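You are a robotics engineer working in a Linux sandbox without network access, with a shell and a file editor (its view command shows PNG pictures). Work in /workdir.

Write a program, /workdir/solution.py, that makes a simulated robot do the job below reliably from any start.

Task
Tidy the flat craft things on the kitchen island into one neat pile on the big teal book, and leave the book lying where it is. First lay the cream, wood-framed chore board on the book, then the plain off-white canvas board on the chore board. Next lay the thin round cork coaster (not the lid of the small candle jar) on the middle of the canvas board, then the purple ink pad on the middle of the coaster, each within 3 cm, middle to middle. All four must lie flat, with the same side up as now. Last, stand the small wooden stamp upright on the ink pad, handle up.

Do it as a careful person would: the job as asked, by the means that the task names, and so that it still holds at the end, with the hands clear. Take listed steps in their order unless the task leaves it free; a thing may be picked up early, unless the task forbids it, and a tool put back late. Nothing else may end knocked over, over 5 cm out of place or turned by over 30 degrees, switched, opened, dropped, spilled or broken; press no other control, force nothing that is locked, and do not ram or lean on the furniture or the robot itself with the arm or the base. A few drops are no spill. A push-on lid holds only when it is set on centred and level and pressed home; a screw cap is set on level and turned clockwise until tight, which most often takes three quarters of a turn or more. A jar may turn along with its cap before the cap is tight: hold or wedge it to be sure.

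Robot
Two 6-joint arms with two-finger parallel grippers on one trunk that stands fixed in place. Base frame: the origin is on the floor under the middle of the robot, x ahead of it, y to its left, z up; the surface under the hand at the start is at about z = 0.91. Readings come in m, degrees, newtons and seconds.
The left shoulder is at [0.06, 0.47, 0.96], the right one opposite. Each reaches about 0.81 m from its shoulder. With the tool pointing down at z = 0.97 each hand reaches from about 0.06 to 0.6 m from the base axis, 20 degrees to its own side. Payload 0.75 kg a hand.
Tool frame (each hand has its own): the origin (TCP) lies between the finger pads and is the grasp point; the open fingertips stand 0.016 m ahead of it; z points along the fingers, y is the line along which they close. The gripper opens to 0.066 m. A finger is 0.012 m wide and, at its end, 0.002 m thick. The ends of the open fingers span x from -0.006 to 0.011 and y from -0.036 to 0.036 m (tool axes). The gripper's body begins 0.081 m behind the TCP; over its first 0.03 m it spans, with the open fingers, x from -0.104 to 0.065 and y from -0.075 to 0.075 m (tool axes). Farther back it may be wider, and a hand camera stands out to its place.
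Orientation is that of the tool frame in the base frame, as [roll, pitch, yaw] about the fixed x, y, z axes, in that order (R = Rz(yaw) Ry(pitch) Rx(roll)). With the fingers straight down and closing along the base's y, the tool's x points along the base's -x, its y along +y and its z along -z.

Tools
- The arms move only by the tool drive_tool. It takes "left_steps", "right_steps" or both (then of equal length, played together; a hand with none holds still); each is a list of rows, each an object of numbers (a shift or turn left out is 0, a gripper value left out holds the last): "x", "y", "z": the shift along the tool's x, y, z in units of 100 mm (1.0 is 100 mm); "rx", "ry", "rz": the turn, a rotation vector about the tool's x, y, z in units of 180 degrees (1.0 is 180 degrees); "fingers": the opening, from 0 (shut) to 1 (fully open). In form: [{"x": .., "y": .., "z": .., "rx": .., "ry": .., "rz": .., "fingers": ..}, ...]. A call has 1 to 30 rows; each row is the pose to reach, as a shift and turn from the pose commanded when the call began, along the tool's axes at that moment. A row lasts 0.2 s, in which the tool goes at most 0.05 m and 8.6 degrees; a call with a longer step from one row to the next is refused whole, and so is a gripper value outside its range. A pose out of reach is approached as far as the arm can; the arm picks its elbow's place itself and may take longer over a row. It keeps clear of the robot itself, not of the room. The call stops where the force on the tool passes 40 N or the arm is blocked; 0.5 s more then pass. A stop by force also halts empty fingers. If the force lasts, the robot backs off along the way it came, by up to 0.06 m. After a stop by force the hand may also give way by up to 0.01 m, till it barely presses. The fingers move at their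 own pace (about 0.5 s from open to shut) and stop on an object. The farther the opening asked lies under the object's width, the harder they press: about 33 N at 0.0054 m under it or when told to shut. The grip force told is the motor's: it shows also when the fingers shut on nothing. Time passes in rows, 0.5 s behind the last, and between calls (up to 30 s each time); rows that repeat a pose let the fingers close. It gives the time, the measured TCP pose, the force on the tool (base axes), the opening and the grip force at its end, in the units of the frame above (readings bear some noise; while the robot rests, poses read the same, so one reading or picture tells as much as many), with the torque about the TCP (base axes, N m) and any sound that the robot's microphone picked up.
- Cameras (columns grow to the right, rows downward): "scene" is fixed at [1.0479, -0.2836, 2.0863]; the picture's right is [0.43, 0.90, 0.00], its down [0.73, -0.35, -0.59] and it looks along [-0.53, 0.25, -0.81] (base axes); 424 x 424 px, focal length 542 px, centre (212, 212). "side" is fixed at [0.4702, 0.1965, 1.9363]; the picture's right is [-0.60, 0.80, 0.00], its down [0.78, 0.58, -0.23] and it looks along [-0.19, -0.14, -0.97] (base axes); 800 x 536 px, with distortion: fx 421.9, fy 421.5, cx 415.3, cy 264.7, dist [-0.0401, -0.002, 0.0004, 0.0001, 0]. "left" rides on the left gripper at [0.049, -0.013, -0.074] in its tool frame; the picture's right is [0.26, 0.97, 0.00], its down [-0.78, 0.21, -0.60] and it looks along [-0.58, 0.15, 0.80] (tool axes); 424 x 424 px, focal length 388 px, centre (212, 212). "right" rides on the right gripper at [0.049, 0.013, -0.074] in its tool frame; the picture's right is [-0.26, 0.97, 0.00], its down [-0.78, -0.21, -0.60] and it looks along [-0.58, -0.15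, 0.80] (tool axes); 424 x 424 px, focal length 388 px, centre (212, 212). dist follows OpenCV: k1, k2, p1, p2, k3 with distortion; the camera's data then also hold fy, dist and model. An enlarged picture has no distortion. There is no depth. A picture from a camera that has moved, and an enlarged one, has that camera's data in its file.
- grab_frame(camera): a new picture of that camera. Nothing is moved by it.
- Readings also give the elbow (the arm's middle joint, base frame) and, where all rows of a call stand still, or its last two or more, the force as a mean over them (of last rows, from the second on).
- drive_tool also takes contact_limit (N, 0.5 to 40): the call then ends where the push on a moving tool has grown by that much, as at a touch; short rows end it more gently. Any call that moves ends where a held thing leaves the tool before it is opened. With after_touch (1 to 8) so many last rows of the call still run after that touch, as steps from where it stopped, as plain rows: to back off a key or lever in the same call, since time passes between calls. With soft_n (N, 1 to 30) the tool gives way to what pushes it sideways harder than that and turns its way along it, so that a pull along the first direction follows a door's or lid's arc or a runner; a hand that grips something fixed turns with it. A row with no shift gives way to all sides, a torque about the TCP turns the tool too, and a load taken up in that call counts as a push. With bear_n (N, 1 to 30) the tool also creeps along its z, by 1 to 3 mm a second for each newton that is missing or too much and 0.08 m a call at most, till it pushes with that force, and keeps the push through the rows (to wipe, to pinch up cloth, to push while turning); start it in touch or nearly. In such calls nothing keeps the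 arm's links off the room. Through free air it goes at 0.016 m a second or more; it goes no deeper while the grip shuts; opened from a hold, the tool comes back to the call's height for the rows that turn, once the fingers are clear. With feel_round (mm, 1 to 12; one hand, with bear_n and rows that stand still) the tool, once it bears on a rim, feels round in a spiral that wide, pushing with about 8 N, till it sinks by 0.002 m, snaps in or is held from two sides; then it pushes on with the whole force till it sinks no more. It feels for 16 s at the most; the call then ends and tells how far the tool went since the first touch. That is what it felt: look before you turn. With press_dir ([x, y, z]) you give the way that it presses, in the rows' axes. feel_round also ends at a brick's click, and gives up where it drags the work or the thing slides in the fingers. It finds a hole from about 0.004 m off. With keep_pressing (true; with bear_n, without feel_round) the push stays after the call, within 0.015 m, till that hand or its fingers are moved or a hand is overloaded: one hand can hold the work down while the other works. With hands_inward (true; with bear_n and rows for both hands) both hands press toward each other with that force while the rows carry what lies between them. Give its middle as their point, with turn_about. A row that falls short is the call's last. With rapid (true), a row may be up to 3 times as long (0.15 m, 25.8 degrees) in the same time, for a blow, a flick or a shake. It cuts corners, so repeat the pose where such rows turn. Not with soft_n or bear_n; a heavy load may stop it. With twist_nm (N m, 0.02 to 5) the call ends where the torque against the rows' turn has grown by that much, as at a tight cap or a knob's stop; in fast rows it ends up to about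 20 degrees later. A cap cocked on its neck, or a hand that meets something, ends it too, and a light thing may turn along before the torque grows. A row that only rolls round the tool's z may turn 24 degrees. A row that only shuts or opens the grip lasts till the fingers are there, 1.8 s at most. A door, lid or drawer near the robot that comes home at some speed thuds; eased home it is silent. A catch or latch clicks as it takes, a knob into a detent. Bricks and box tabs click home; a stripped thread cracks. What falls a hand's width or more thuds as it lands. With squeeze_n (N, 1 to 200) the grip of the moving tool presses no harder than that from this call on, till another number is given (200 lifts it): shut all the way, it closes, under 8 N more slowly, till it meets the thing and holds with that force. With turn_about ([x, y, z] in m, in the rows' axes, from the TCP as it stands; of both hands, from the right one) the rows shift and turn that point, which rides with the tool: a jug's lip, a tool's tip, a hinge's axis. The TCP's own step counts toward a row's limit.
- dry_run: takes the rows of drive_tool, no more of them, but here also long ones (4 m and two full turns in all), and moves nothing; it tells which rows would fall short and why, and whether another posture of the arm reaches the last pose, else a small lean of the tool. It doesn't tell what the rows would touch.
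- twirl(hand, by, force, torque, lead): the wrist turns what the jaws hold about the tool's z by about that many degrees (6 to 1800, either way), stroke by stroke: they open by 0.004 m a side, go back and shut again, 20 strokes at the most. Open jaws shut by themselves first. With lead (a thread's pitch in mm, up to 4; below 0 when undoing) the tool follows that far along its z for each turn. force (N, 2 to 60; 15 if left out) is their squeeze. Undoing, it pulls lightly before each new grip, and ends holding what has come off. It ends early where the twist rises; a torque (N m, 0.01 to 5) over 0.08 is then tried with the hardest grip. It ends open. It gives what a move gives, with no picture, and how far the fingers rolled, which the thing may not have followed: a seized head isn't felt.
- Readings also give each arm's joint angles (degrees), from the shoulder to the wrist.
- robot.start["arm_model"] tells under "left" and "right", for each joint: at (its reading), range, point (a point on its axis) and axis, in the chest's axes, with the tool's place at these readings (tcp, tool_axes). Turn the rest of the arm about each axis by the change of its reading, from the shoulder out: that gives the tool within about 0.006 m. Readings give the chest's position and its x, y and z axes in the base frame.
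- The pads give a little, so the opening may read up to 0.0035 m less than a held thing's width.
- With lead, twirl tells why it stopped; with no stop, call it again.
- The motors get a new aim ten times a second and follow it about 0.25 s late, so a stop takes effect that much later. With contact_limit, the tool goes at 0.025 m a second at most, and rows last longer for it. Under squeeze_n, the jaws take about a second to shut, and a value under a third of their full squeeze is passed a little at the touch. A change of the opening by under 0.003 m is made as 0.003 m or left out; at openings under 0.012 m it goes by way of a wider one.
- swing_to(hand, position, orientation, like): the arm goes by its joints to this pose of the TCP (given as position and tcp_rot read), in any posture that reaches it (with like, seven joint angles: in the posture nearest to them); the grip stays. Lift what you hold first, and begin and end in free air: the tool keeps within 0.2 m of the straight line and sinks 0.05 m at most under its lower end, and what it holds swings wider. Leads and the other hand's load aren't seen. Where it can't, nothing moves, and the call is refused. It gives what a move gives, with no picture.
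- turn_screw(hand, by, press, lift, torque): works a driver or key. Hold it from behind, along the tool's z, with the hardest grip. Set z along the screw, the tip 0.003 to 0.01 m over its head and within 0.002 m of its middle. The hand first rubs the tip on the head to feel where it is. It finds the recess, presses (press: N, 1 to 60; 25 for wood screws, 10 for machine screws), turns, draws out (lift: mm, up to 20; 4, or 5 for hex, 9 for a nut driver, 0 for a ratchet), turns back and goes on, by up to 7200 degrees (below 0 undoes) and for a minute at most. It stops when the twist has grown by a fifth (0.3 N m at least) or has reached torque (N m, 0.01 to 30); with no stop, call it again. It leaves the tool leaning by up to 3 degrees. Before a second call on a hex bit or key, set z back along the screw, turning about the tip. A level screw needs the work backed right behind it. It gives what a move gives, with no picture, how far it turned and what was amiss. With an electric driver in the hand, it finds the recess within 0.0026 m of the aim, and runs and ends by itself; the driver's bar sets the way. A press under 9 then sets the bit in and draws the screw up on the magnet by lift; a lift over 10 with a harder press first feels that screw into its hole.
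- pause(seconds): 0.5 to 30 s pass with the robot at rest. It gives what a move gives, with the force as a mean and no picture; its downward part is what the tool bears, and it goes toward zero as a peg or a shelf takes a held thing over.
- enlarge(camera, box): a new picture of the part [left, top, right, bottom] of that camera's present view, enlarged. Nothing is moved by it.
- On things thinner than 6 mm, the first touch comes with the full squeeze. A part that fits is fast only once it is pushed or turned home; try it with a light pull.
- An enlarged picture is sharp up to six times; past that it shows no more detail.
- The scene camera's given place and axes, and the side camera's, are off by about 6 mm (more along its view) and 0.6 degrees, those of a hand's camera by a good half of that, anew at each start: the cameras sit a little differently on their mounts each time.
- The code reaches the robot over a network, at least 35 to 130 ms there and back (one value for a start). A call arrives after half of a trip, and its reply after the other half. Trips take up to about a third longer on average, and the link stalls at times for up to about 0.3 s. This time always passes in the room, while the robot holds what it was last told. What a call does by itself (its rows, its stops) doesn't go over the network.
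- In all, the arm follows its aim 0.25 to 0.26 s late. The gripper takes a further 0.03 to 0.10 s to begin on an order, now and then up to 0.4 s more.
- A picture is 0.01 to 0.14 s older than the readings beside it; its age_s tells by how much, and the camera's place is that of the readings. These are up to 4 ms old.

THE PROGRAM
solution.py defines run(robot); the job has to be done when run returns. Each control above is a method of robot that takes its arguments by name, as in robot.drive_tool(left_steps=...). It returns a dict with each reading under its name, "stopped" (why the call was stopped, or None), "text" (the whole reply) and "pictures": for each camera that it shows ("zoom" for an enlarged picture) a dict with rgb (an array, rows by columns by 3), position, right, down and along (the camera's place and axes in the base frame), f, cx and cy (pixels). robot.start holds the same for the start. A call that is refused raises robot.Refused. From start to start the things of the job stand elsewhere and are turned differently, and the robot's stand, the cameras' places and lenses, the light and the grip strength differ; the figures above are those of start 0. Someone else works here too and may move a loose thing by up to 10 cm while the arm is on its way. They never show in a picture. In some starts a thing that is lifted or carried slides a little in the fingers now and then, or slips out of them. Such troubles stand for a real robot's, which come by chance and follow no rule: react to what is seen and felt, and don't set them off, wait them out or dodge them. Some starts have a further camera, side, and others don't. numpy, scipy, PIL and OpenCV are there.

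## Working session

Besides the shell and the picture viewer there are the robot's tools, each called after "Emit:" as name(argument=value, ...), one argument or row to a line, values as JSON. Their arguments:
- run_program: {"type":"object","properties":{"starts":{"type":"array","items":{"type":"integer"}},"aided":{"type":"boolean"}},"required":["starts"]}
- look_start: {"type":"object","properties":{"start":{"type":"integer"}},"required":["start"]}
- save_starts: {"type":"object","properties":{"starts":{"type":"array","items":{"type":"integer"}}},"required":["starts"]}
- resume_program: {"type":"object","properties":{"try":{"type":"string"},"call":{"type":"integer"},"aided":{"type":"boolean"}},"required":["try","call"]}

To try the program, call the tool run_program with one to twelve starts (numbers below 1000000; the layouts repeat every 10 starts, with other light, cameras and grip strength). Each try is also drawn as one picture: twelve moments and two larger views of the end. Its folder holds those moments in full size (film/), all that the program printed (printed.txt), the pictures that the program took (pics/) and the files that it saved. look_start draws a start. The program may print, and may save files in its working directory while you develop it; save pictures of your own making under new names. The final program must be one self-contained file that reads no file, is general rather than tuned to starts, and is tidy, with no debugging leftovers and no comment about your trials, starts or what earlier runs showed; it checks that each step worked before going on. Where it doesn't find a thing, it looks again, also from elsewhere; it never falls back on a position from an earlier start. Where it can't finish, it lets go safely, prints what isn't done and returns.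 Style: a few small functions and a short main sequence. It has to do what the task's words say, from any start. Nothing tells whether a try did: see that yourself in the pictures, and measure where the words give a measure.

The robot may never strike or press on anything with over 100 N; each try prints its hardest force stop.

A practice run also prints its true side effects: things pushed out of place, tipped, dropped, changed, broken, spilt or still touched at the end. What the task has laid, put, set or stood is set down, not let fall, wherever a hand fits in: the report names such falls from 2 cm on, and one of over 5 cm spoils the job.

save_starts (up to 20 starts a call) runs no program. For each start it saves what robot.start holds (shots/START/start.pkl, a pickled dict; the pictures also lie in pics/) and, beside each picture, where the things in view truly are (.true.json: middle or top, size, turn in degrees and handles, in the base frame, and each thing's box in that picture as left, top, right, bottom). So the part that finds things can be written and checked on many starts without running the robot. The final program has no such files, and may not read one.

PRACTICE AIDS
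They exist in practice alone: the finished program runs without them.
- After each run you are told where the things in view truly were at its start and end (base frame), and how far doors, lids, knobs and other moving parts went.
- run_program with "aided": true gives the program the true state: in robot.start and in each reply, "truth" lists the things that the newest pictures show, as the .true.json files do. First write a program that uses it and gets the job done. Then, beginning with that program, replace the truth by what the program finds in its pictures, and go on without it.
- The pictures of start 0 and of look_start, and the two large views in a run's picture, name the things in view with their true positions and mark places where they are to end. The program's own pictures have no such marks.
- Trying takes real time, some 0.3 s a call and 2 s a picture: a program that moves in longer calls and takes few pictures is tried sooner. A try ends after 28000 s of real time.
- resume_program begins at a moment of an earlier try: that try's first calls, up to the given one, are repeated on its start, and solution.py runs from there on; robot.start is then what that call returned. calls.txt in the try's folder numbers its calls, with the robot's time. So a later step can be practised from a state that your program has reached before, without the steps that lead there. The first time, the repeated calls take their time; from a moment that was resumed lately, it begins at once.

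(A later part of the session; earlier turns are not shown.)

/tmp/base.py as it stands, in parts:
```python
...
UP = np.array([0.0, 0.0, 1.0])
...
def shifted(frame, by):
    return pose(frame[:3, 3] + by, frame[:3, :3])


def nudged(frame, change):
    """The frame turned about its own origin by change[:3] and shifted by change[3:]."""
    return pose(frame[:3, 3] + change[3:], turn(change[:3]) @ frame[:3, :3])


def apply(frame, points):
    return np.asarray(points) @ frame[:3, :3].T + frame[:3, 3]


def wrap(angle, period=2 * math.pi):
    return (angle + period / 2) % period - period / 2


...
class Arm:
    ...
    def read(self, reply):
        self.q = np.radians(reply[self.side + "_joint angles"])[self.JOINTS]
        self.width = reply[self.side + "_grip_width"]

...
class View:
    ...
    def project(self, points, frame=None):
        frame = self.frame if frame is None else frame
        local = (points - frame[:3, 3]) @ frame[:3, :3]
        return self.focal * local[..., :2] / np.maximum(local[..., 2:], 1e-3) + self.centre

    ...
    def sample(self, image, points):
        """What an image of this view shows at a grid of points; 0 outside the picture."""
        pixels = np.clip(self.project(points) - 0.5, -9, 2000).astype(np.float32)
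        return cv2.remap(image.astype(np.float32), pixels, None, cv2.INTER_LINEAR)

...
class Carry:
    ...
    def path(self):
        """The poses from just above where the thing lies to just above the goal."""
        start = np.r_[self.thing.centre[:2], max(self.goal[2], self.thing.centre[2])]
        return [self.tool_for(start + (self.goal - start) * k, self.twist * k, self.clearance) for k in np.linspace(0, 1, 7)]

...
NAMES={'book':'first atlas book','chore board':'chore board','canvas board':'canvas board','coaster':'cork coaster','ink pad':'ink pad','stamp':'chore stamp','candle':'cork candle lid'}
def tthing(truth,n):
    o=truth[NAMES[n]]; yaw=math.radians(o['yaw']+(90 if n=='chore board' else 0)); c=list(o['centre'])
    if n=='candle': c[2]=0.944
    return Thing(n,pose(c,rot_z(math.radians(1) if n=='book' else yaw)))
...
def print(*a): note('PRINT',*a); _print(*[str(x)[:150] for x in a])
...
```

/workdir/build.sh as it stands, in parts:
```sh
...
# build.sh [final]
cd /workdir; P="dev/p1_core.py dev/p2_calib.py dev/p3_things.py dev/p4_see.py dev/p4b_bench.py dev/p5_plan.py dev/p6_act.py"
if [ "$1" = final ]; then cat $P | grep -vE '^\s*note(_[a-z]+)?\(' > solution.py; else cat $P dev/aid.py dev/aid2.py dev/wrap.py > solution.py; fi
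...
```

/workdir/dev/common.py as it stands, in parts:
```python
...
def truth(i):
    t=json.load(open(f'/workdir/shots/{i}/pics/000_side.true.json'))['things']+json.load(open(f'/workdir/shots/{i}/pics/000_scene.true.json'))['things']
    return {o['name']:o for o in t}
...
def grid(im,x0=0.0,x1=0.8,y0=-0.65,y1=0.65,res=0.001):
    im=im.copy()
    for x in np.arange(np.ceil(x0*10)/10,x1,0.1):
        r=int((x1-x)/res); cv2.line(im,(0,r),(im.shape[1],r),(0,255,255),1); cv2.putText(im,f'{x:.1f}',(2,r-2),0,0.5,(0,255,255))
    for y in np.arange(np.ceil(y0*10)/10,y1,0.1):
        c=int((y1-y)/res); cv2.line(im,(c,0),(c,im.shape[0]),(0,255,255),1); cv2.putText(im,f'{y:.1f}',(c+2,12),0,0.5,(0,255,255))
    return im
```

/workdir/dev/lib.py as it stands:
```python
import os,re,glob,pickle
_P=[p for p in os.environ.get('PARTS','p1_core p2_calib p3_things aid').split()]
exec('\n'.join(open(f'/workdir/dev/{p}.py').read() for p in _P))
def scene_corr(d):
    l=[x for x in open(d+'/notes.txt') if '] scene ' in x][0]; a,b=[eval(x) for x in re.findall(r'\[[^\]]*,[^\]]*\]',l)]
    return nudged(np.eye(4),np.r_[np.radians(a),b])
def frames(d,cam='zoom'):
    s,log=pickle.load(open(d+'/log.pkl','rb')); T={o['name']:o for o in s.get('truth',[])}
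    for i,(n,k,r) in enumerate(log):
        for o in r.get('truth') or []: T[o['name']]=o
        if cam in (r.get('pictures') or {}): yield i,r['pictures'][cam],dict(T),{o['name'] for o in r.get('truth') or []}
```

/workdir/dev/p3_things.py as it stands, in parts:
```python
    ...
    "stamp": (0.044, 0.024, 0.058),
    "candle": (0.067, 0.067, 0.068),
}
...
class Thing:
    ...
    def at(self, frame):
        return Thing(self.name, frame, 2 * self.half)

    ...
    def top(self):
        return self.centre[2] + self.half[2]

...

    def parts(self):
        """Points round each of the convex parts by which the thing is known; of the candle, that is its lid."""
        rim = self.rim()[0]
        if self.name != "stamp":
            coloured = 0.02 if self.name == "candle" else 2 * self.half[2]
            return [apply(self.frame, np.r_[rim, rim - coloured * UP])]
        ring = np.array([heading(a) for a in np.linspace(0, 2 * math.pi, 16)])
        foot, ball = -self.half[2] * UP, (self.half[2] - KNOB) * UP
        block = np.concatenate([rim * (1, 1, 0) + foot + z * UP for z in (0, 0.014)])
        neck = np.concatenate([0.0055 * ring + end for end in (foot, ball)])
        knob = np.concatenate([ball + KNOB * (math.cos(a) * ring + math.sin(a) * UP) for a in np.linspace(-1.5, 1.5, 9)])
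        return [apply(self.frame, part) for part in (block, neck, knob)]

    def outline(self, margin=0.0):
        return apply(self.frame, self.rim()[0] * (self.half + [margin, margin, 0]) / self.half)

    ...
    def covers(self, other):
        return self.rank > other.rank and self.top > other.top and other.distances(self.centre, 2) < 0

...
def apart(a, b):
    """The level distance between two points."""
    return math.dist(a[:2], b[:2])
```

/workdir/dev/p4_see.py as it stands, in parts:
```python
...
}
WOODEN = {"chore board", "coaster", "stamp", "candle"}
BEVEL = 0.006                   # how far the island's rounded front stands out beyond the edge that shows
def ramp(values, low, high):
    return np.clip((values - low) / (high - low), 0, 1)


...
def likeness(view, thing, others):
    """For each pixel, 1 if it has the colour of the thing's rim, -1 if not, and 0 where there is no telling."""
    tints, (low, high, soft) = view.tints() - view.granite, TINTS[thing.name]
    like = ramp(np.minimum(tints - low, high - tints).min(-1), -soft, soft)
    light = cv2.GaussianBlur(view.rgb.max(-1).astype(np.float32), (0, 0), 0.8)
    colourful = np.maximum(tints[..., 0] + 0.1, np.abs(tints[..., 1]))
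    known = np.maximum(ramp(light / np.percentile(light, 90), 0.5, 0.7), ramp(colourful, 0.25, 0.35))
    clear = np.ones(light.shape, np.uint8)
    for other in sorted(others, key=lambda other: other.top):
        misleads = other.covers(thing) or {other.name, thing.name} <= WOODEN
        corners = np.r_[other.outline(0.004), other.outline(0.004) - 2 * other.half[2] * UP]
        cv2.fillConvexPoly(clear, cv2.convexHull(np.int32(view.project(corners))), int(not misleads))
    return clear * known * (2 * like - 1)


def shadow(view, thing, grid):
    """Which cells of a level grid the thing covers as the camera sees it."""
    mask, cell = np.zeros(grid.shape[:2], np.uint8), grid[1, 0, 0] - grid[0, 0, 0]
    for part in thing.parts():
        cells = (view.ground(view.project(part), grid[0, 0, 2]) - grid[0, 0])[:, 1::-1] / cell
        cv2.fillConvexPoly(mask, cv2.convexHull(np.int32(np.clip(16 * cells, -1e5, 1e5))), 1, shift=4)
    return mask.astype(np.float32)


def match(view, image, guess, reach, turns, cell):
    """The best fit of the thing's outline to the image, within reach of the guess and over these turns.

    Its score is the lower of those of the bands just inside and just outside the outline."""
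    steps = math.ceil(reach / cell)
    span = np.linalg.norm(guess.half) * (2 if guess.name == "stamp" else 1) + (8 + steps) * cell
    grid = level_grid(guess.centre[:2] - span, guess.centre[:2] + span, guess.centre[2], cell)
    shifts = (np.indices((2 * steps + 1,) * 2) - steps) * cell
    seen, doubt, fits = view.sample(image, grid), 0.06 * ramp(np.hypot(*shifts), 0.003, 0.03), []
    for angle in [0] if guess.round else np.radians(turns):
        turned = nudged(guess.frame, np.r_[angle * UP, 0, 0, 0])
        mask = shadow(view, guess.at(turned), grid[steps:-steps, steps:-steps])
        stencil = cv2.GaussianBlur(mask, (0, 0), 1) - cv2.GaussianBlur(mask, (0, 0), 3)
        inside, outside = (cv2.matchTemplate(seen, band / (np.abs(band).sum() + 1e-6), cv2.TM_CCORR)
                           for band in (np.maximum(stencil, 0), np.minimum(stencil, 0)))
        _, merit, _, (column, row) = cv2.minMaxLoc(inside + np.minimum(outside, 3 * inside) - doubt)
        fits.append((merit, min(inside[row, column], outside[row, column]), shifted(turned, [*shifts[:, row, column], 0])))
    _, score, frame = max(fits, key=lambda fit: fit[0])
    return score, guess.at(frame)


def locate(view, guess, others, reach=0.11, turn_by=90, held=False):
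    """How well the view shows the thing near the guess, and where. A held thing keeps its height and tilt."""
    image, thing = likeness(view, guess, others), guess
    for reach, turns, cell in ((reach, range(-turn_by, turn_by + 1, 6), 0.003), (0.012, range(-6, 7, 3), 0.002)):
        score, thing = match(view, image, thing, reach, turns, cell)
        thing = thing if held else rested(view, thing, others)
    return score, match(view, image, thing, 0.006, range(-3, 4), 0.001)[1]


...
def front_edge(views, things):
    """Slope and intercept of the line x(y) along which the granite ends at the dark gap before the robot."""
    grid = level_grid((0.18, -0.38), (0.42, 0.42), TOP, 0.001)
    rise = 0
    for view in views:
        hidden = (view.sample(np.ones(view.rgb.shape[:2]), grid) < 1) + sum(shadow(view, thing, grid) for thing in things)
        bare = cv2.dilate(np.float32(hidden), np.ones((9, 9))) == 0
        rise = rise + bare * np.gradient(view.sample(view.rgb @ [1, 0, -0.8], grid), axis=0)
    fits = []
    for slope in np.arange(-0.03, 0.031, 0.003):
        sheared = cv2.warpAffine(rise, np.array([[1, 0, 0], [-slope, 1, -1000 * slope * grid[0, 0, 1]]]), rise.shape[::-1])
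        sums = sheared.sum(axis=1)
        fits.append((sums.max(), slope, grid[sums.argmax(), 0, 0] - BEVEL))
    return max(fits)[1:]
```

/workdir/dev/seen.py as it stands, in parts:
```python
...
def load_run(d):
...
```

View /tmp/s.png

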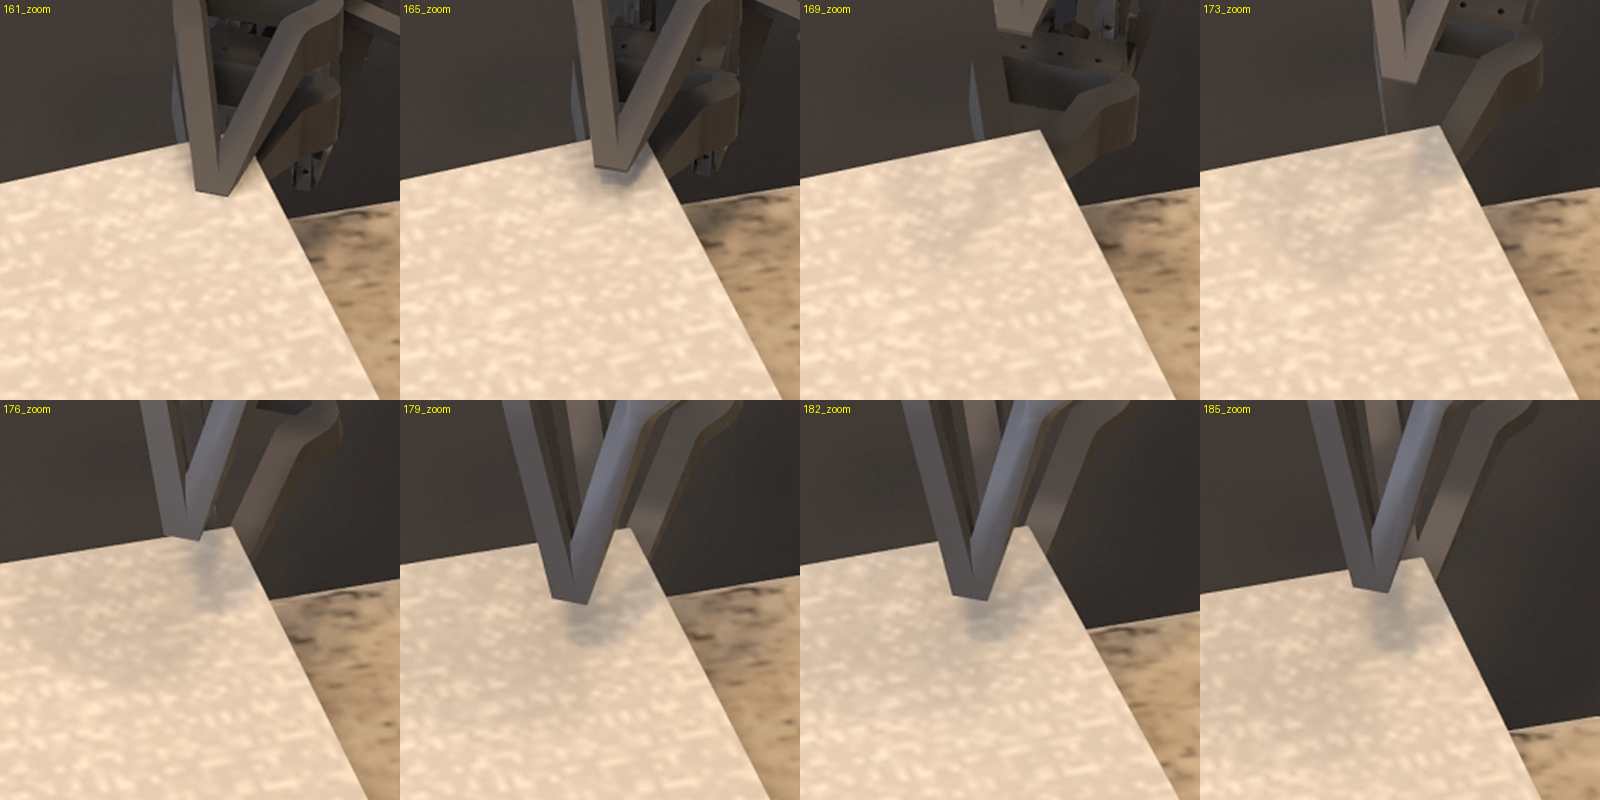

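```bash
cd /workdir; cut -c1-175 runs/011_start22/notes.txt | grep -vE " check |lifted|hover|slid |at grasp|pressed|gripped|landed|away" | sed -n '7,200p' | cut -c1-150
```

```text
[58] STATE chore board [-0.049, 0.196, -0.028] -87
[58] Push chore board left [0.2952, 0.2965] 0.0408 [0.0, 0.0, -1.0] cpu 11
[61]       glance scene chore board 0.53 [0.364, 0.285, 0.913] -87  vs guess [-1, -1, 0] 0 vs truth [0, 0, 0] 0 tilt 0
[63]       glance scene chore board 0.42 [0.364, 0.286, 0.913] -87  vs guess [0, 1, 0] 0 vs truth [0, 1, 0] 0 tilt 0
[66]       glance scene chore board 0.29 [0.294, 0.291, 0.913] -88  vs guess [-1, -6, 0] -1 vs truth [0, 3, 0] -1 tilt 0
[77] STATE chore board [-0.1198, 0.1995, -0.028] -87
[77] CARRY chore board left [30.0, -93.0, 14.0] 0.016 cpu 13
[82]       glance scene chore board 0.39 [0.293, 0.29, 0.913] -88  vs guess [0, 0, 0] -1 vs truth [0, 2, 0] -1 tilt 0
[85]       glance scene chore board 0.39 [0.293, 0.29, 0.913] -87  vs guess [0, 0, 0] 1 vs truth [0, 2, 0] 0 tilt 0
[94]       glance scene held chore board 0.43 [0.412, 0.089, 0.983] -180 tilt 13 vs guess [-2, 2, 0] 0 vs truth [0, 2, 1] 1 tilt 14
[95]       glance scene book 0.36 [0.412, 0.09, 0.924] 0  vs guess [-1, 0, 0] 0 vs truth [-3, 10, 0] -1 tilt 90
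[119] STATE chore board [-0.007, -0.011, 0.0] 4
[119] Push chore board left [0.413, 0.09] 0.0494 [0.0157, -0.2583, -0.9659] cpu 14
[122]       glance scene chore board 0.34 [0.407, 0.079, 0.941] -176  vs guess [1, 0, 0] 0 vs truth [-2, 0, 0] 0 tilt 0
[125]       glance scene chore board 0.36 [0.406, 0.079, 0.941] -176  vs guess [-1, 0, 0] 0 vs truth [-3, 0, 0] 0 tilt 0
[128]       glance scene chore board 0.44 [0.41, 0.094, 0.941] -176  vs guess [-3, 4, 0] 0 vs truth [-1, 1, 0] 0 tilt 0
[139] STATE canvas board [-0.069, -0.199, -0.034] -7
[139] CARRY canvas board right [30.0, 4.0, 8.0] 0.016 cpu 15
[140] REFUSED swing_to it found no way there; nothing moved
[142] REFUSED swing_to it found no way there; nothing moved
[144] REFUSED swing_to it found no way there; nothing moved
[149]       glance scene canvas board 0.65 [0.341, -0.104, 0.912] -4  vs guess [0, 0, 0] 0 vs truth [-1, 0, 0] 0 tilt 0
[151]       glance scene canvas board 0.65 [0.341, -0.104, 0.912] -4  vs guess [0, 0, 0] 0 vs truth [-1, 0, 0] 0 tilt 0
[160]       glance scene held canvas board 0.41 [0.414, 0.095, 0.979] 0 tilt 8 vs guess [2, 0, 0] 0 vs truth [4, -3, 3] 0 tilt 9
[161]       glance scene chore board 0.26 [0.41, 0.096, 0.941] -177  vs guess [0, 1, 0] 0 vs truth [-1, 2, 0] -1 tilt 0
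[183] STATE coaster [-0.024, -0.398, -0.038] -1
[183] Push coaster right [0.2838, -0.061] 0.04 [0.0, -0.0, -1.0] cpu 18
[186]       glance scene coaster 0.68 [0.329, -0.288, 0.913] 0  vs guess [-55, 12, 0] 0 vs truth [0, 1, 0] 0 tilt 0
[186] PRINT Looking again: the coaster has moved.
[195] STATE coaster [-0.079, -0.386, -0.038] -1
[195] Push coaster right [0.2838, -0.061] 0.04 [0.0, -0.0, -1.0] cpu 19
[198]       glance scene coaster 0.68 [0.33, -0.287, 0.913] 0  vs guess [1, 1, 0] 0 vs truth [1, 2, 0] 0 tilt 0
[201]       glance scene coaster 0.65 [0.329, -0.288, 0.913] 0  vs guess [-1, -1, 0] 0 vs truth [0, 1, 0] 0 tilt 0
[204]       glance scene coaster 0.31 [0.282, -0.061, 0.913] 0  vs guess [-2, 0, 0] 0 vs truth [0, 0, 0] 0 tilt 0
[215] STATE coaster [-0.1262, -0.158, -0.038] -1
[215] CARRY coaster right [0.0, 45.0, 26.0] 0.016 cpu 21
[219]       glance scene coaster 0.49 [0.282, -0.06, 0.913] 0  vs guess [0, 0, 0] 0 vs truth [0, 1, 0] 0 tilt 0
[224]       glance scene coaster 0.49 [0.282, -0.06, 0.913] 0  vs guess [0, 0, 0] 0 vs truth [0, 1, 0] 0 tilt 0
[234]       glance scene held coaster 0.52 [0.408, 0.102, 0.989] 45 tilt 25 vs guess [-2, 0, 0] 0 vs truth [0, 1, 1] 0 tilt 26
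[235]       glance scene canvas board 0.47 [0.404, 0.097, 0.946] 0  vs guess [-4, -1, 0] -1 vs truth [-1, 0, 0] -1 tilt 0
[255] STATE ink pad [0.206, 0.202, -0.044] 48
[255] CARRY ink pad left [-87.0, -3.0, 40.0] 0.026 cpu 23
[260]       glance hand ink pad 0.13 [0.613, 0.314, 0.916] -86  vs guess [-2, 15, 0] 1 vs truth [0, 14, 0] 1 tilt 0
[263] PRINT Looking again: the ink pad has moved.
[272] STATE ink pad [0.206, 0.202, -0.044] 48
[272] CARRY ink pad left [-87.0, -3.0, 40.0] 0.026 cpu 25
[277]       glance hand ink pad 0.14 [0.612, 0.32, 0.916] -84  vs guess [-3, 21, 0] 3 vs truth [-1, 20, 0] 3 tilt 0
[280] PRINT Looking again: the ink pad has moved.
[289] STATE ink pad [0.206, 0.202, -0.044] 48
[289] CARRY ink pad left [-87.0, -3.0, 40.0] 0.026 cpu 27
[295]       glance hand ink pad 0.14 [0.612, 0.319, 0.916] -84  vs guess [-3, 20, 0] 3 vs truth [-1, 19, 0] 3 tilt 0
[298] PRINT Looking again: the ink pad has moved.
[307] STATE ink pad [0.206, 0.202, -0.044] 48
[307] CARRY ink pad left [-87.0, -13.0, 40.0] 0.026 cpu 28
[312]       glance hand ink pad 0.13 [0.612, 0.32, 0.916] -84  vs guess [-3, 21, 0] 3 vs truth [-1, 20, 0] 3 tilt 0
[315] PRINT Looking again: the ink pad has moved.
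[324] STATE ink pad [0.206, 0.202, -0.044] 48
[324] CARRY ink pad left [-87.0, -28.0, 40.0] 0.026 cpu 30
[330]       glance hand ink pad 0.13 [0.613, 0.314, 0.916] -87  vs guess [-2, 15, 0] 0 vs truth [0, 14, 0] 0 tilt 0
[333] PRINT Looking again: the ink pad has moved.
[342] STATE ink pad [0.206, 0.202, -0.044] 48
[342] CARRY ink pad left [-87.0, -3.0, 45.0] 0.026 cpu 31
[350]       glance hand ink pad 0.3 [0.614, 0.301, 0.916] -87  vs guess [-1, 2, 0] 0 vs truth [1, 1, 0] 0 tilt 0
[352]       glance hand ink pad 0.1 [0.611, 0.335, 0.916] -88  vs guess [-3, 34, 0] -1 vs truth [-2, 35, 0] -1 tilt 0
[362]       glance hand held ink pad 0.23 [0.406, 0.095, 0.986] -97  vs guess [-3, -2, 0] -7 vs truth [-1, -1, 0] -6 tilt 0
[363]       glance scene coaster 0.47 [0.406, 0.099, 0.951] 45  vs guess [-3, 2, 0] 0 vs truth [-1, 2, 0] 0 tilt 0
[378] STATE stamp [0.201, 0.106, -0.056] -74
[378] CARRY stamp left [-26.0, 0.0, 60.0] 0.016 cpu 33
[384]       glance hand stamp 0.48 [0.609, 0.208, 0.939] 8  vs guess [-2, 2, 0] -6 vs truth [0, 1, 0] -6 tilt 0
[388]       glance hand stamp 0.59 [0.609, 0.208, 0.939] 8  vs guess [0, 0, 0] -6 vs truth [0, 1, 0] -6 tilt 0
[398]       glance hand held stamp 0.48 [0.415, 0.099, 1.01] 10  vs guess [5, -1, 0] -4 vs truth [5, 0, -2] -4 tilt 1
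[399]       glance scene ink pad 0.51 [0.409, 0.1, 0.96] -91  vs guess [-1, 0, 0] 1 vs truth [-2, 0, 0] -1 tilt 0
[416] PRINT The pile stands.
[416] real 885 cpu 34
```

```bash
cd /workdir; cut -c1-175 runs/011_start28/notes.txt | grep -vE " check |lifted|hover|at grasp|gripped|landed|away|PRINT.*stopped" | sed -n '7,200p' | cut -c1-150
```

```text
[53] STATE chore board [0.006, 0.218, -0.028] 61
[53] Push chore board left [0.423, 0.3084] 0.0403 [-0.0, -0.0, -1.0] cpu 10
[56]       glance scene chore board 0.5 [0.424, 0.303, 0.913] 61  vs guess [1, 1, 0] 0 vs truth [6, 1, 0] 0 tilt 0
[57] STOPPED stopped in row 2 (left hand): the force on the tool passed its limit at 40 N (the readings are from after the stop); the commanded pose i
[69] STATE chore board [0.006, 0.218, -0.028] 61
[69] Push chore board left [0.423, 0.3084] 0.0403 [0.0, 0.0, -1.0] cpu 11
[72]       glance scene chore board 0.48 [0.424, 0.303, 0.913] 61  vs guess [1, 1, 0] 0 vs truth [6, 1, 0] 0 tilt 0
[73] STOPPED stopped in row 2 (left hand): the force on the tool passed its limit at 48 N (the readings are from after the stop); the commanded pose i
[85] STATE chore board [0.006, 0.219, -0.028] 61
[85] Push chore board left [0.423, 0.3074] 0.0403 [-0.0321, -0.2568, -0.9659] cpu 12
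[88]       glance scene chore board 0.53 [0.424, 0.303, 0.913] 61  vs guess [1, 1, 0] 0 vs truth [6, 1, 0] 0 tilt 0
[90]       glance scene chore board 0.53 [0.424, 0.303, 0.913] 61  vs guess [0, 0, 0] 0 vs truth [6, 1, 0] 0 tilt 0
[91]    pressed  tip [0.4231, 0.1895, 0.9112] miss [-0.0, -0.001, -0.0007] F [16.3, -11.4, 1.0] w 0.04
[92]    slid     tip [0.4218, 0.1937, 0.9113] miss [-0.0004, -0.0012, -0.0005] F [15.0, -10.7, 1.3] w 0.04
[93]       glance scene chore board 0.5 [0.424, 0.307, 0.913] 61  vs guess [1, 0, 0] 0 vs truth [6, -1, 0] 1 tilt 0
[104] STATE chore board [0.006, 0.2244, -0.028] 61
[104] Push chore board left [0.3303, 0.3074] 0.0461 [0.2244, -0.129, -0.9659] cpu 13
[107]       glance scene chore board 0.4 [0.423, 0.307, 0.913] 61  vs guess [0, 0, 0] 0 vs truth [5, -1, 0] 1 tilt 0
[112]       glance scene chore board 0.41 [0.423, 0.307, 0.913] 61  vs guess [0, 0, 0] 0 vs truth [5, -1, 0] 1 tilt 0
[113]    pressed  tip [0.5092, 0.3049, 0.9119] miss [0.0004, 0.0005, 0.0001] F [18.3, -3.7, 1.1] w 0.046
[114]    slid     tip [0.4183, 0.3051, 0.9133] miss [0.0022, 0.0007, 0.0014] F [14.2, -5.6, 2.1] w 0.046
[115]       glance scene chore board 0.19 [0.343, 0.334, 0.913] 59  vs guess [13, 27, 0] -2 vs truth [5, -1, 0] -1 tilt 0
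[126] STATE chore board [-0.0747, 0.2524, -0.028] 60
[126] Push chore board left [0.3305, 0.3076] 0.0403 [0.0, 0.0, -1.0] cpu 14
[129]       glance scene chore board 0.39 [0.342, 0.335, 0.913] 60  vs guess [0, 0, 0] 0 vs truth [5, -1, 0] 0 tilt 0
[131]       glance scene chore board 0.38 [0.342, 0.335, 0.913] 60  vs guess [0, 0, 0] 0 vs truth [5, -1, 0] 0 tilt 0
[132]    pressed  tip [0.3848, 0.4357, 0.9088] miss [-0.0003, 0.0016, -0.0002] F [14.9, -0.4, 1.0] w 0.04
[133]    slid     tip [0.3739, 0.4086, 0.9096] miss [0.0006, 0.0023, 0.0006] F [15.0, -0.9, 1.2] w 0.04
[134]       glance scene chore board 0.35 [0.328, 0.305, 0.913] 60  vs guess [-3, -3, 0] 0 vs truth [5, 0, 0] 0 tilt 0
[145] STATE chore board [-0.0895, 0.2216, -0.028] 60
[145] CARRY chore board left [20.0, -60.0, 14.0] 0.016 cpu 16
[149]       glance scene chore board 0.41 [0.328, 0.305, 0.913] 60  vs guess [0, 0, 0] 0 vs truth [5, 0, 0] 0 tilt 0
[151]       glance scene chore board 0.41 [0.328, 0.305, 0.913] 60  vs guess [0, 0, 0] 0 vs truth [5, 0, 0] 0 tilt 0
[161]       glance scene held chore board 0.37 [0.419, 0.082, 0.988] 0 tilt 13 vs guess [-1, 1, 0] -1 vs truth [5, 3, 1] 1 tilt 14
[162]       glance scene book 0.27 [0.416, 0.07, 0.924] 0  vs guess [-1, -13, 0] 0 vs truth [1, -10, 0] -1 tilt 90
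[183] STATE canvas board [-0.039, -0.178, -0.034] -3
[183] Push canvas board right [0.3331, -0.107] 0.04 [0.2588, -0.0003, -0.9659] cpu 17
[186]       glance scene canvas board 0.25 [0.376, -0.108, 0.912] -1  vs guess [1, -2, 0] -1 vs truth [4, -1, 0] -1 tilt 0
[190]       glance scene canvas board 0.27 [0.38, -0.107, 0.912] 0  vs guess [4, 1, 0] 1 vs truth [8, 0, 0] 0 tilt 0
[191]    pressed  tip [0.494, -0.1055, 0.9125] miss [0.0024, -0.001, 0.0006] F [21.2, 19.4, 2.4] w 0.04
[192]    slid     tip [0.4472, -0.1045, 0.9116] miss [0.0025, -0.0, -0.0003] F [17.7, 16.9, 2.4] w 0.04
[193]       glance scene canvas board 0.21 [0.335, -0.107, 0.912] 0  vs guess [2, 0, 0] 0 vs truth [8, 0, 0] 0 tilt 0
[204] STATE canvas board [-0.0839, -0.178, -0.034] -3
[204] CARRY canvas board right [10.0, 0.0, 8.0] 0.016 cpu 19
[208]       glance scene canvas board 0.55 [0.33, -0.106, 0.912] 0  vs guess [0, 0, 0] 0 vs truth [3, 1, 0] 0 tilt 0
[210]       glance scene canvas board 0.55 [0.33, -0.106, 0.912] 0  vs guess [0, 0, 0] 0 vs truth [3, 1, 0] 0 tilt 0
[218]       glance scene held canvas board 0.48 [0.417, 0.069, 0.978] 0 tilt 8 vs guess [2, -3, 0] 0 vs truth [3, -1, -3] 0 tilt 8
[219]       glance scene chore board 0.27 [0.415, 0.073, 0.941] 3  vs guess [1, 1, 0] 0 vs truth [4, 0, 0] 0 tilt 0
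[243] STATE canvas board [-0.046, -0.013, 0.0] -2
[243] Push canvas board left [0.414, 0.072] 0.0412 [-0.0, -0.0, -1.0] cpu 20
[246]       glance scene canvas board 0.44 [0.368, 0.059, 0.946] 1  vs guess [0, 0, 0] 0 vs truth [2, 0, 0] 0 tilt 0
[250]       glance scene canvas board 0.45 [0.368, 0.059, 0.946] 1  vs guess [0, 0, 0] 0 vs truth [2, 0, 0] 0 tilt 0
[251]    pressed  tip [0.2576, 0.0288, 0.9434] miss [0.0005, -0.0004, 0.0014] F [-10.3, 18.6, -6.5] w 0.0408
[252]    slid     tip [0.3023, 0.0441, 0.9427] miss [-0.0007, 0.0019, 0.0007] F [-11.6, 17.1, -3.4] w 0.0408
[253]       glance scene canvas board 0.71 [0.416, 0.075, 0.946] 1  vs guess [2, 3, 0] 0 vs truth [5, 1, 0] 0 tilt 0
[264] STATE coaster [0.008, -0.381, -0.038] -1
[264] Push coaster right [0.287, -0.08] 0.04 [0.0, -0.0, -1.0] cpu 22
[267]       glance scene coaster 0.44 [0.481, -0.289, 0.913] 0  vs guess [57, 17, 0] 0 vs truth [4, 3, 0] 0 tilt 0
[267] PRINT Looking again: the coaster has moved.
[276] STATE coaster [0.083, -0.36, -0.038] -1
[276] Push coaster right [0.287, -0.285] 0.04 [0.7071, -0.0, -0.7071] cpu 24
[279]       glance scene coaster 0.41 [0.5, -0.284, 0.913] 0  vs guess [1, 1, 0] 0 vs truth [7, 4, 0] 0 tilt 0
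[280] STOPPED stopped in row 3 (right hand): the force on the tool passed its limit at 40 N (the readings are from after the stop); the commanded pose
[292] STATE coaster [0.083, -0.359, -0.038] -1
[292] Push coaster right [0.287, -0.08] 0.04 [0.0, -0.0, -1.0] cpu 25
[295]       glance scene coaster 0.47 [0.499, -0.283, 0.913] 0  vs guess [0, 1, 0] 0 vs truth [6, 5, 0] 0 tilt 0
[297]       glance scene coaster 0.48 [0.499, -0.284, 0.913] 0  vs guess [0, -1, 0] 0 vs truth [6, 4, 0] 0 tilt 0
[298]    pressed  tip [0.5376, -0.3211, 0.9112] miss [0.0024, -0.0025, 0.0022] F [23.4, 5.4, 4.4] w 0.04
[299]    slid     tip [0.3208, -0.1144, 0.9098] miss [-0.0021, 0.0003, 0.0008] F [-10.5, -14.9, -2.1] w 0.04
[300]       glance scene coaster 0.17 [0.284, -0.078, 0.913] 0  vs guess [-3, 2, 0] 0 vs truth [6, 1, 0] 0 tilt 0
[311] STATE coaster [-0.134, -0.152, -0.038] -1
[311] CARRY coaster right [0.0, 30.0, 26.0] 0.016 cpu 26
[316]       glance scene coaster 0.52 [0.283, -0.077, 0.913] 0  vs guess [0, 0, 0] 0 vs truth [5, 2, 0] 0 tilt 0
[318]       glance scene coaster 0.53 [0.283, -0.077, 0.913] 0  vs guess [0, 0, 0] 0 vs truth [5, 2, 0] 0 tilt 0
[331]       glance scene held coaster 0.69 [0.424, 0.075, 0.986] 30 tilt 26 vs guess [3, -1, 0] 0 vs truth [5, 1, -2] 0 tilt 26
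[332]       glance scene canvas board 0.55 [0.416, 0.074, 0.946] 2  vs guess [-1, -1, 0] 1 vs truth [5, 0, 0] 1 tilt 0
[354] STATE ink pad [0.205, 0.254, -0.044] -69
[354] CARRY ink pad left [-39.0, 39.0, 65.0] 0.026 cpu 28
[359]       glance hand ink pad 0.48 [0.62, 0.334, 0.916] -36  vs guess [-4, 4, 0] 3 vs truth [1, 5, 0] 2 tilt 0
[361]       glance hand ink pad 0.39 [0.618, 0.334, 0.916] -36  vs guess [-2, 0, 0] 3 vs truth [-1, 5, 0] 2 tilt 0
[367]       glance hand held ink pad 0.15 [0.418, 0.071, 0.987] 1  vs guess [-2, -6, 0] 1 vs truth [-2, -3, 3] 1 tilt 0
[368]       glance scene coaster 0.44 [0.417, 0.075, 0.951] 30  vs guess [-2, -1, 0] 0 vs truth [4, 2, 0] 0 tilt 0
[388] STATE stamp [0.15, 0.163, -0.056] -90
[388] CARRY stamp left [-23.0, 0.0, 65.0] 0.016 cpu 29
[393]       glance hand stamp 0.45 [0.578, 0.245, 0.939] 102  vs guess [-2, 0, 0] 12 vs truth [3, 3, 0] 6 tilt 0
[395]       glance hand stamp 0.56 [0.578, 0.244, 0.939] 98  vs guess [0, -1, 0] 8 vs truth [3, 2, 0] 2 tilt 0
[406]       glance hand held stamp 0.5 [0.429, 0.081, 1.01] 90  vs guess [-1, 0, 0] 0 vs truth [4, 2, 1] -6 tilt 2
[407]       glance scene ink pad 0.46 [0.428, 0.081, 0.96] 0  vs guess [-2, -1, 0] 0 vs truth [5, 1, 0] 0 tilt 0
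[425] PRINT The pile stands.
[425] real 913 cpu 30
```

```bash
cd /workdir; python3 - <<'E'
import sys; sys.path.insert(0,'dev'); import common
for k,o in common.truth(0).items(): print(k,o['centre'],o['size'])
E
python3 dev/seen.py 011_start22 260 352 011_start28 279 367
```

```text
chore board [0.344, 0.251, 0.913] [0.14, 0.2, 0.006]
first atlas book [0.415, 0.08, 0.924] [0.028, 0.17, 0.27]
canvas board [0.39, -0.131, 0.912] [0.21, 0.148, 0.004]
cork coaster [0.324, -0.317, 0.913] [0.096, 0.096, 0.006]
ink pad [0.624, 0.292, 0.916] [0.08, 0.056, 0.012]
chore stamp [0.629, 0.12, 0.939] [0.044, 0.024, 0.058]
cork candle lid [0.58, -0.265, 0.968] [0.067, 0.067, 0.02]
cedar candle [0.58, -0.265, 0.935] [0.07, 0.07, 0.05]
```

View /tmp/s.png

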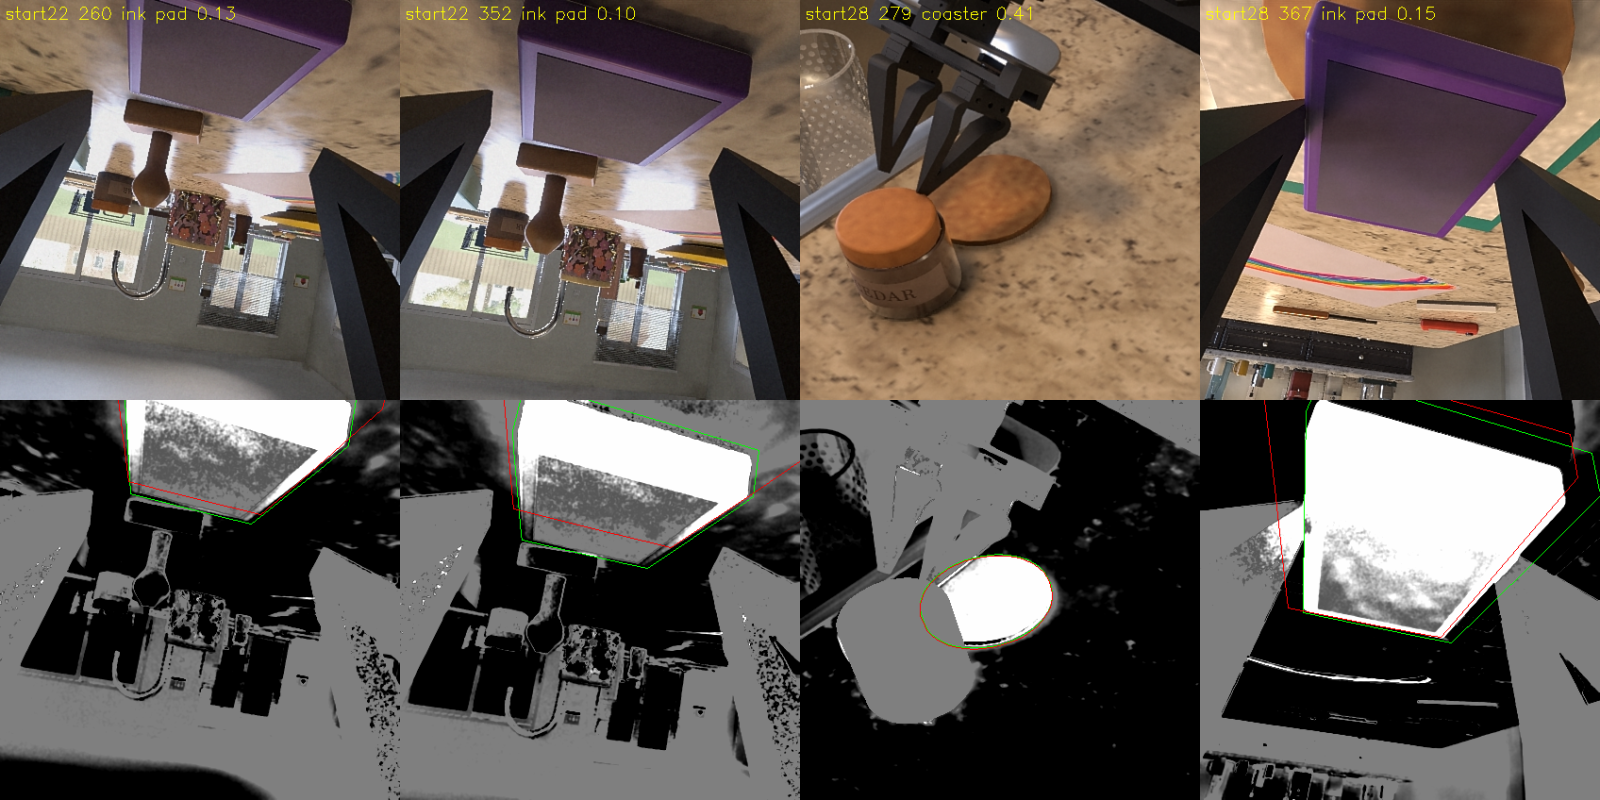

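```bash
cd /workdir; python3 - <<'E'
def sub(f,*pairs):
    s=open(f).read()
    for a,b in zip(pairs[::2],pairs[1::2]):
        assert s.count(a)==1,(f,a,s.count(a))
        s=s.replace(a,b)
    open(f,'w').write(s)
sub('dev/p3_things.py',
'"candle": (0.067, 0.067, 0.068),','"candle": (0.068, 0.068, 0.068),',
'''    def parts(self):
        """Points round each of the convex parts by which the thing is known; of the candle, that is its lid."""
        rim = self.rim()[0]
        if self.name != "stamp":
            coloured = 0.02 if self.name == "candle" else 2 * self.half[2]
            return [apply(self.frame, np.r_[rim, rim - coloured * UP])]
''','''    def parts(self, depth=None):
        """Points round each of the thing's convex parts; with a depth, only down to so far under its top."""
        rim = self.rim()[0]
        if self.name != "stamp":
            return [apply(self.frame, np.r_[rim, rim - (depth or 2 * self.half[2]) * UP])]
''')
sub('dev/p4_see.py',
'WOODEN = {','COLOURED = {"book": 0.003, "candle": 0.02}      # how far down from the top that colour goes, if not all the way\nWOODEN = {',
'''        cv2.fillConvexPoly(clear, cv2.convexHull(np.int32(view.project(corners))), int(not misleads))
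''','''        cv2.fillConvexPoly(clear, cv2.convexHull(np.int32(view.project(corners))), int(not misleads))
        if (thing.name, other.name) == ("canvas board", "chore board"):      # cream inside its frame
            cv2.fillConvexPoly(clear, cv2.convexHull(np.int32(view.project(other.outline(-0.012)))), 0)
''',
'''def shadow(view, thing, grid):
    """Which cells of a level grid the thing covers as the camera sees it."""
    mask, cell = np.zeros(grid.shape[:2], np.uint8), grid[1, 0, 0] - grid[0, 0, 0]
    for part in thing.parts():
''','''def shadow(view, parts, grid):
    """Which cells of a level grid a thing's parts cover as the camera sees them."""
    mask, cell = np.zeros(grid.shape[:2], np.uint8), grid[1, 0, 0] - grid[0, 0, 0]
    for part in parts:
''',
'''def match(view''','''def band(mask):
    """Weights for the cells just inside the mask's outline; they add up to 1."""
    weights = np.maximum(cv2.GaussianBlur(mask, (0, 0), 1) - cv2.GaussianBlur(mask, (0, 0), 3), 0)
    return weights / (weights.sum() + 1e-6)


def match(view''',
'''    Its score is the lower of those of the bands just inside and just outside the outline."""''',
'''    Its score is the lower of how like the thing it is just inside the outline and how unlike just outside."""''',
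'''    seen, doubt, fits = view.sample(image, grid), 0.06 * ramp(np.hypot(*shifts), 0.003, 0.03), []
    for angle in [0] if guess.round else np.radians(turns):
        turned = nudged(guess.frame, np.r_[angle * UP, 0, 0, 0])
        mask = shadow(view, guess.at(turned), grid[steps:-steps, steps:-steps])
        stencil = cv2.GaussianBlur(mask, (0, 0), 1) - cv2.GaussianBlur(mask, (0, 0), 3)
        inside, outside = (cv2.matchTemplate(seen, band / (np.abs(band).sum() + 1e-6), cv2.TM_CCORR)
                           for band in (np.maximum(stencil, 0), np.minimum(stencil, 0)))
        _, merit, _, (column, row) = cv2.minMaxLoc(inside + np.minimum(outside, 3 * inside) - doubt)
        fits.append((merit, min(inside[row, column], outside[row, column]), shifted(turned, [*shifts[:, row, column], 0])))
''','''    like, unlike = view.sample(image, grid), view.sample((1 - np.abs(image)) / 2 - image, grid)
    core, doubt, fits = grid[steps:-steps, steps:-steps], 0.06 * ramp(np.hypot(*shifts), 0.003, 0.03), []
    for angle in [0] if guess.round else np.radians(turns):
        thing = guess.at(nudged(guess.frame, np.r_[angle * UP, 0, 0, 0]))
        inside = cv2.matchTemplate(like, band(shadow(view, thing.parts(COLOURED.get(thing.name)), core)), cv2.TM_CCORR)
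        outside = cv2.matchTemplate(unlike, band(1 - shadow(view, thing.parts(), core)), cv2.TM_CCORR)
        _, merit, _, (column, row) = cv2.minMaxLoc(inside + np.minimum(outside, 3 * inside) - doubt)
        fits.append((merit, min(inside[row, column], outside[row, column]), shifted(thing.frame, [*shifts[:, row, column], 0])))
''',
'''(2 if guess.name == "stamp" else 1)''','''(2 if guess.half[2] > 0.02 else 1.1)''',
'''sum(shadow(view, thing, grid) for thing in things)''','''sum(shadow(view, thing.parts(), grid) for thing in things)''',
'''    for reach, turns, cell in ((reach, range(-turn_by, turn_by + 1, 6), 0.003), (0.012, range(-6, 7, 3), 0.002)):''',
'''    for reach, turns, cell in ((reach, range(-turn_by, turn_by + 1, 6), 0.003), (0.008, range(-6, 7, 3), 0.002)):''',
'''match(view, image, thing, 0.006, range(-3, 4), 0.001)''','''match(view, image, thing, 0.004, range(-3, 4), 0.001)''')
E
cat > dev/t_re.py <<'E'
# re-run the matcher on logged sightings: t_re.py runs...
exec(open('/workdir/dev/seen.py').read().split("if __name__")[0])
import collections
np.set_printoptions(precision=1,suppress=True,linewidth=200)
R=collections.defaultdict(list); ALL=[]
for d in sys.argv[1:]:
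    C=load_run(d); off=collections.defaultdict(list)
    for c in C.values():
        if 'hand' in c['tag']: continue
        n=c['thing'].name; T=c['truth']
        if NAMES[n] not in T: continue
        t=tthing(T,n); v=c['view']; held='held' in c['tag']
        g=c['guess'] or c['thing']
        if apart(g.centre,t.centre)>.1: continue
        oth=[o for o in c['others']]
        s,f=locate(v,g,oth,0.03 if held else 0.11,18 if c['guess'] else 90,held)
        cov=any(o.covers(g) for o in oth)
        m=np.zeros((424,424),np.uint8); cv2.fillConvexPoly(m,cv2.convexHull(np.int32(v.project(np.concatenate(f.parts())))),1); m=cv2.dilate(m,np.ones((15,15)))
        s2=0
        if c['tag']=='check' and c['i']%3==0:
            rgb=v.rgb; v.rgb=rgb*(1-m[...,None]); s2=locate(v,g,oth)[0]; v.rgb=rgb
        R[n,c['tag'],cov].append((s,s2,np.r_[(f.centre-t.centre)*1000,0 if t.round else math.degrees(wrap(f.yaw-t.yaw,math.pi))],d[-2:],c['i']))
for k in sorted(R):
    O=R[k]; E=np.array([o[2] for o in O]); S=np.array([o[0] for o in O]); bad=(np.linalg.norm(E[:,:3],axis=1)>11)&(S>.12)
    print(str(k).ljust(48),len(O),'score',np.percentile(S*100,[0,10,50]).round(),'false',round(100*max(o[1] for o in O)),'mean',E[~bad].mean(0),'sd',E[~bad].std(0),[(o[3],o[4],round(float(o[0]),2),o[2].round().tolist()) for o,b in zip(O,bad) if b][:3])
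E
time python3 dev/t_re.py runs/011_*
```

```text
('book', 'check', False)                         19 score [20. 20. 71.] false 0 mean [ 0.3  4.3  0.  -0.8] sd [3.8 1.4 0.  0.6] []
('book', 'check', True)                          33 score [40. 51. 61.] false 0 mean [ 2.   1.9  0.  -0.7] sd [3.9 3.2 0.  0.7] []
('book', 'glance scene', True)                   4 score [46. 47. 51.] false 0 mean [ 5.   5.5  0.  -1. ] sd [3.  2.5 0.  1. ] [('24', 70, 0.56, [10.0, 5.0, 0.0, -1.0]), ('28', 162, 0.5, [11.0, -1.0, 0.0, 1.0])]
('candle', 'check', False)                       46 score [42. 45. 53.] false 58 mean [2.8 3.7 0.  0. ] sd [2.1 2.9 0.  0. ] [('28', 63, 0.46, [7.0, 9.0, 0.0, 0.0]), ('28', 79, 0.46, [7.0, 9.0, 0.0, 0.0]), ('28', 98, 0.45, [7.0, 9.0, 0.0, 0.0])]
('canvas board', 'check', False)                 37 score [52. 56. 73.] false 3 mean [1.2 1.6 0.  0.1] sd [2.6 1.1 0.  0.3] []
('canvas board', 'check', True)                  14 score [52. 55. 59.] false 0 mean [ 1.6  1.   0.  -0.4] sd [3.1 1.5 0.  0.7] []
('canvas board', 'glance scene', False)          25 score [33. 40. 51.] false 0 mean [1.5 1.  0.  0.3] sd [2.7 1.3 0.  0.5] []
('canvas board', 'glance scene', True)           3 score [47. 48. 53.] false 0 mean [-0.3  0.7  0.   0.3] sd [3.3 0.9 0.  0.9] []
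('canvas board', 'glance scene held', False)     4 score [47. 52. 62.] false 0 mean [ 1.5  0.6  0.1 -0. ] sd [2.8 2.3 2.1 0.4] []
('chore board', 'check', False)                  26 score [-6. 28. 68.] false 0 mean [-0.5  1.9  0.  -0. ] sd [3.9 2.  0.  0.5] []
('chore board', 'check', True)                   25 score [0. 0. 0.] false 0 mean [-2.6  0.4  0.  -0.5] sd [3.  3.1 0.  1.7] []
('chore board', 'glance scene', False)           35 score [33. 38. 60.] false 0 mean [-0.2  1.1  0.   0.2] sd [4.3 1.4 0.  0.6] []
('chore board', 'glance scene', True)            4 score [ 2.  7. 22.] false 0 mean [-1.   3.3  0.   0. ] sd [3.2 2.  0.  0.7] []
('chore board', 'glance scene held', False)      4 score [36. 38. 55.] false 0 mean [0.5 3.4 0.7 1.2] sd [3.1 1.4 0.7 0.5] []
('coaster', 'check', False)                      44 score [43. 57. 72.] false 0 mean [2.9 2.7 0.  0. ] sd [2.4 1.7 0.  0. ] []
('coaster', 'check', True)                       6 score [16. 21. 27.] false 0 mean [0.5 2.5 0.  0. ] sd [4.1 0.5 0.  0. ] []
('coaster', 'glance scene', False)               18 score [43. 47. 66.] false 0 mean [2.2 2.2 0.  0. ] sd [3.  1.3 0.  0. ] []
('coaster', 'glance scene', True)                3 score [43. 43. 43.] false 0 mean [-0.3  2.3  0.   0. ] sd [3.3 1.2 0.  0. ] []
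('coaster', 'glance scene held', False)          3 score [61. 62. 64.] false 0 mean [ 0.7  1.6 -1.   0. ] sd [2.9 0.9 1.5 0. ] []
('ink pad', 'check', False)                      44 score [55. 70. 79.] false 0 mean [ 0.9  1.5  0.  -0. ] sd [4.  1.9 0.  0.5] []
('ink pad', 'check', True)                       3 score [39. 40. 44.] false 0 mean [-0.7  1.3  0.   0.7] sd [3.4 1.9 0.  0.5] []
('ink pad', 'glance scene', True)                3 score [49. 49. 49.] false 0 mean [-0.3  1.3  0.   0.7] sd [3.9 1.2 0.  1.2] []
('stamp', 'check', False)                        47 score [39. 67. 70.] false 1 mean [ 1.3  1.8  0.  -1.6] sd [3.2 1.8 0.  4.3] []
real	1m1.864s
user	1m0.330s
sys	0m1.277s
```

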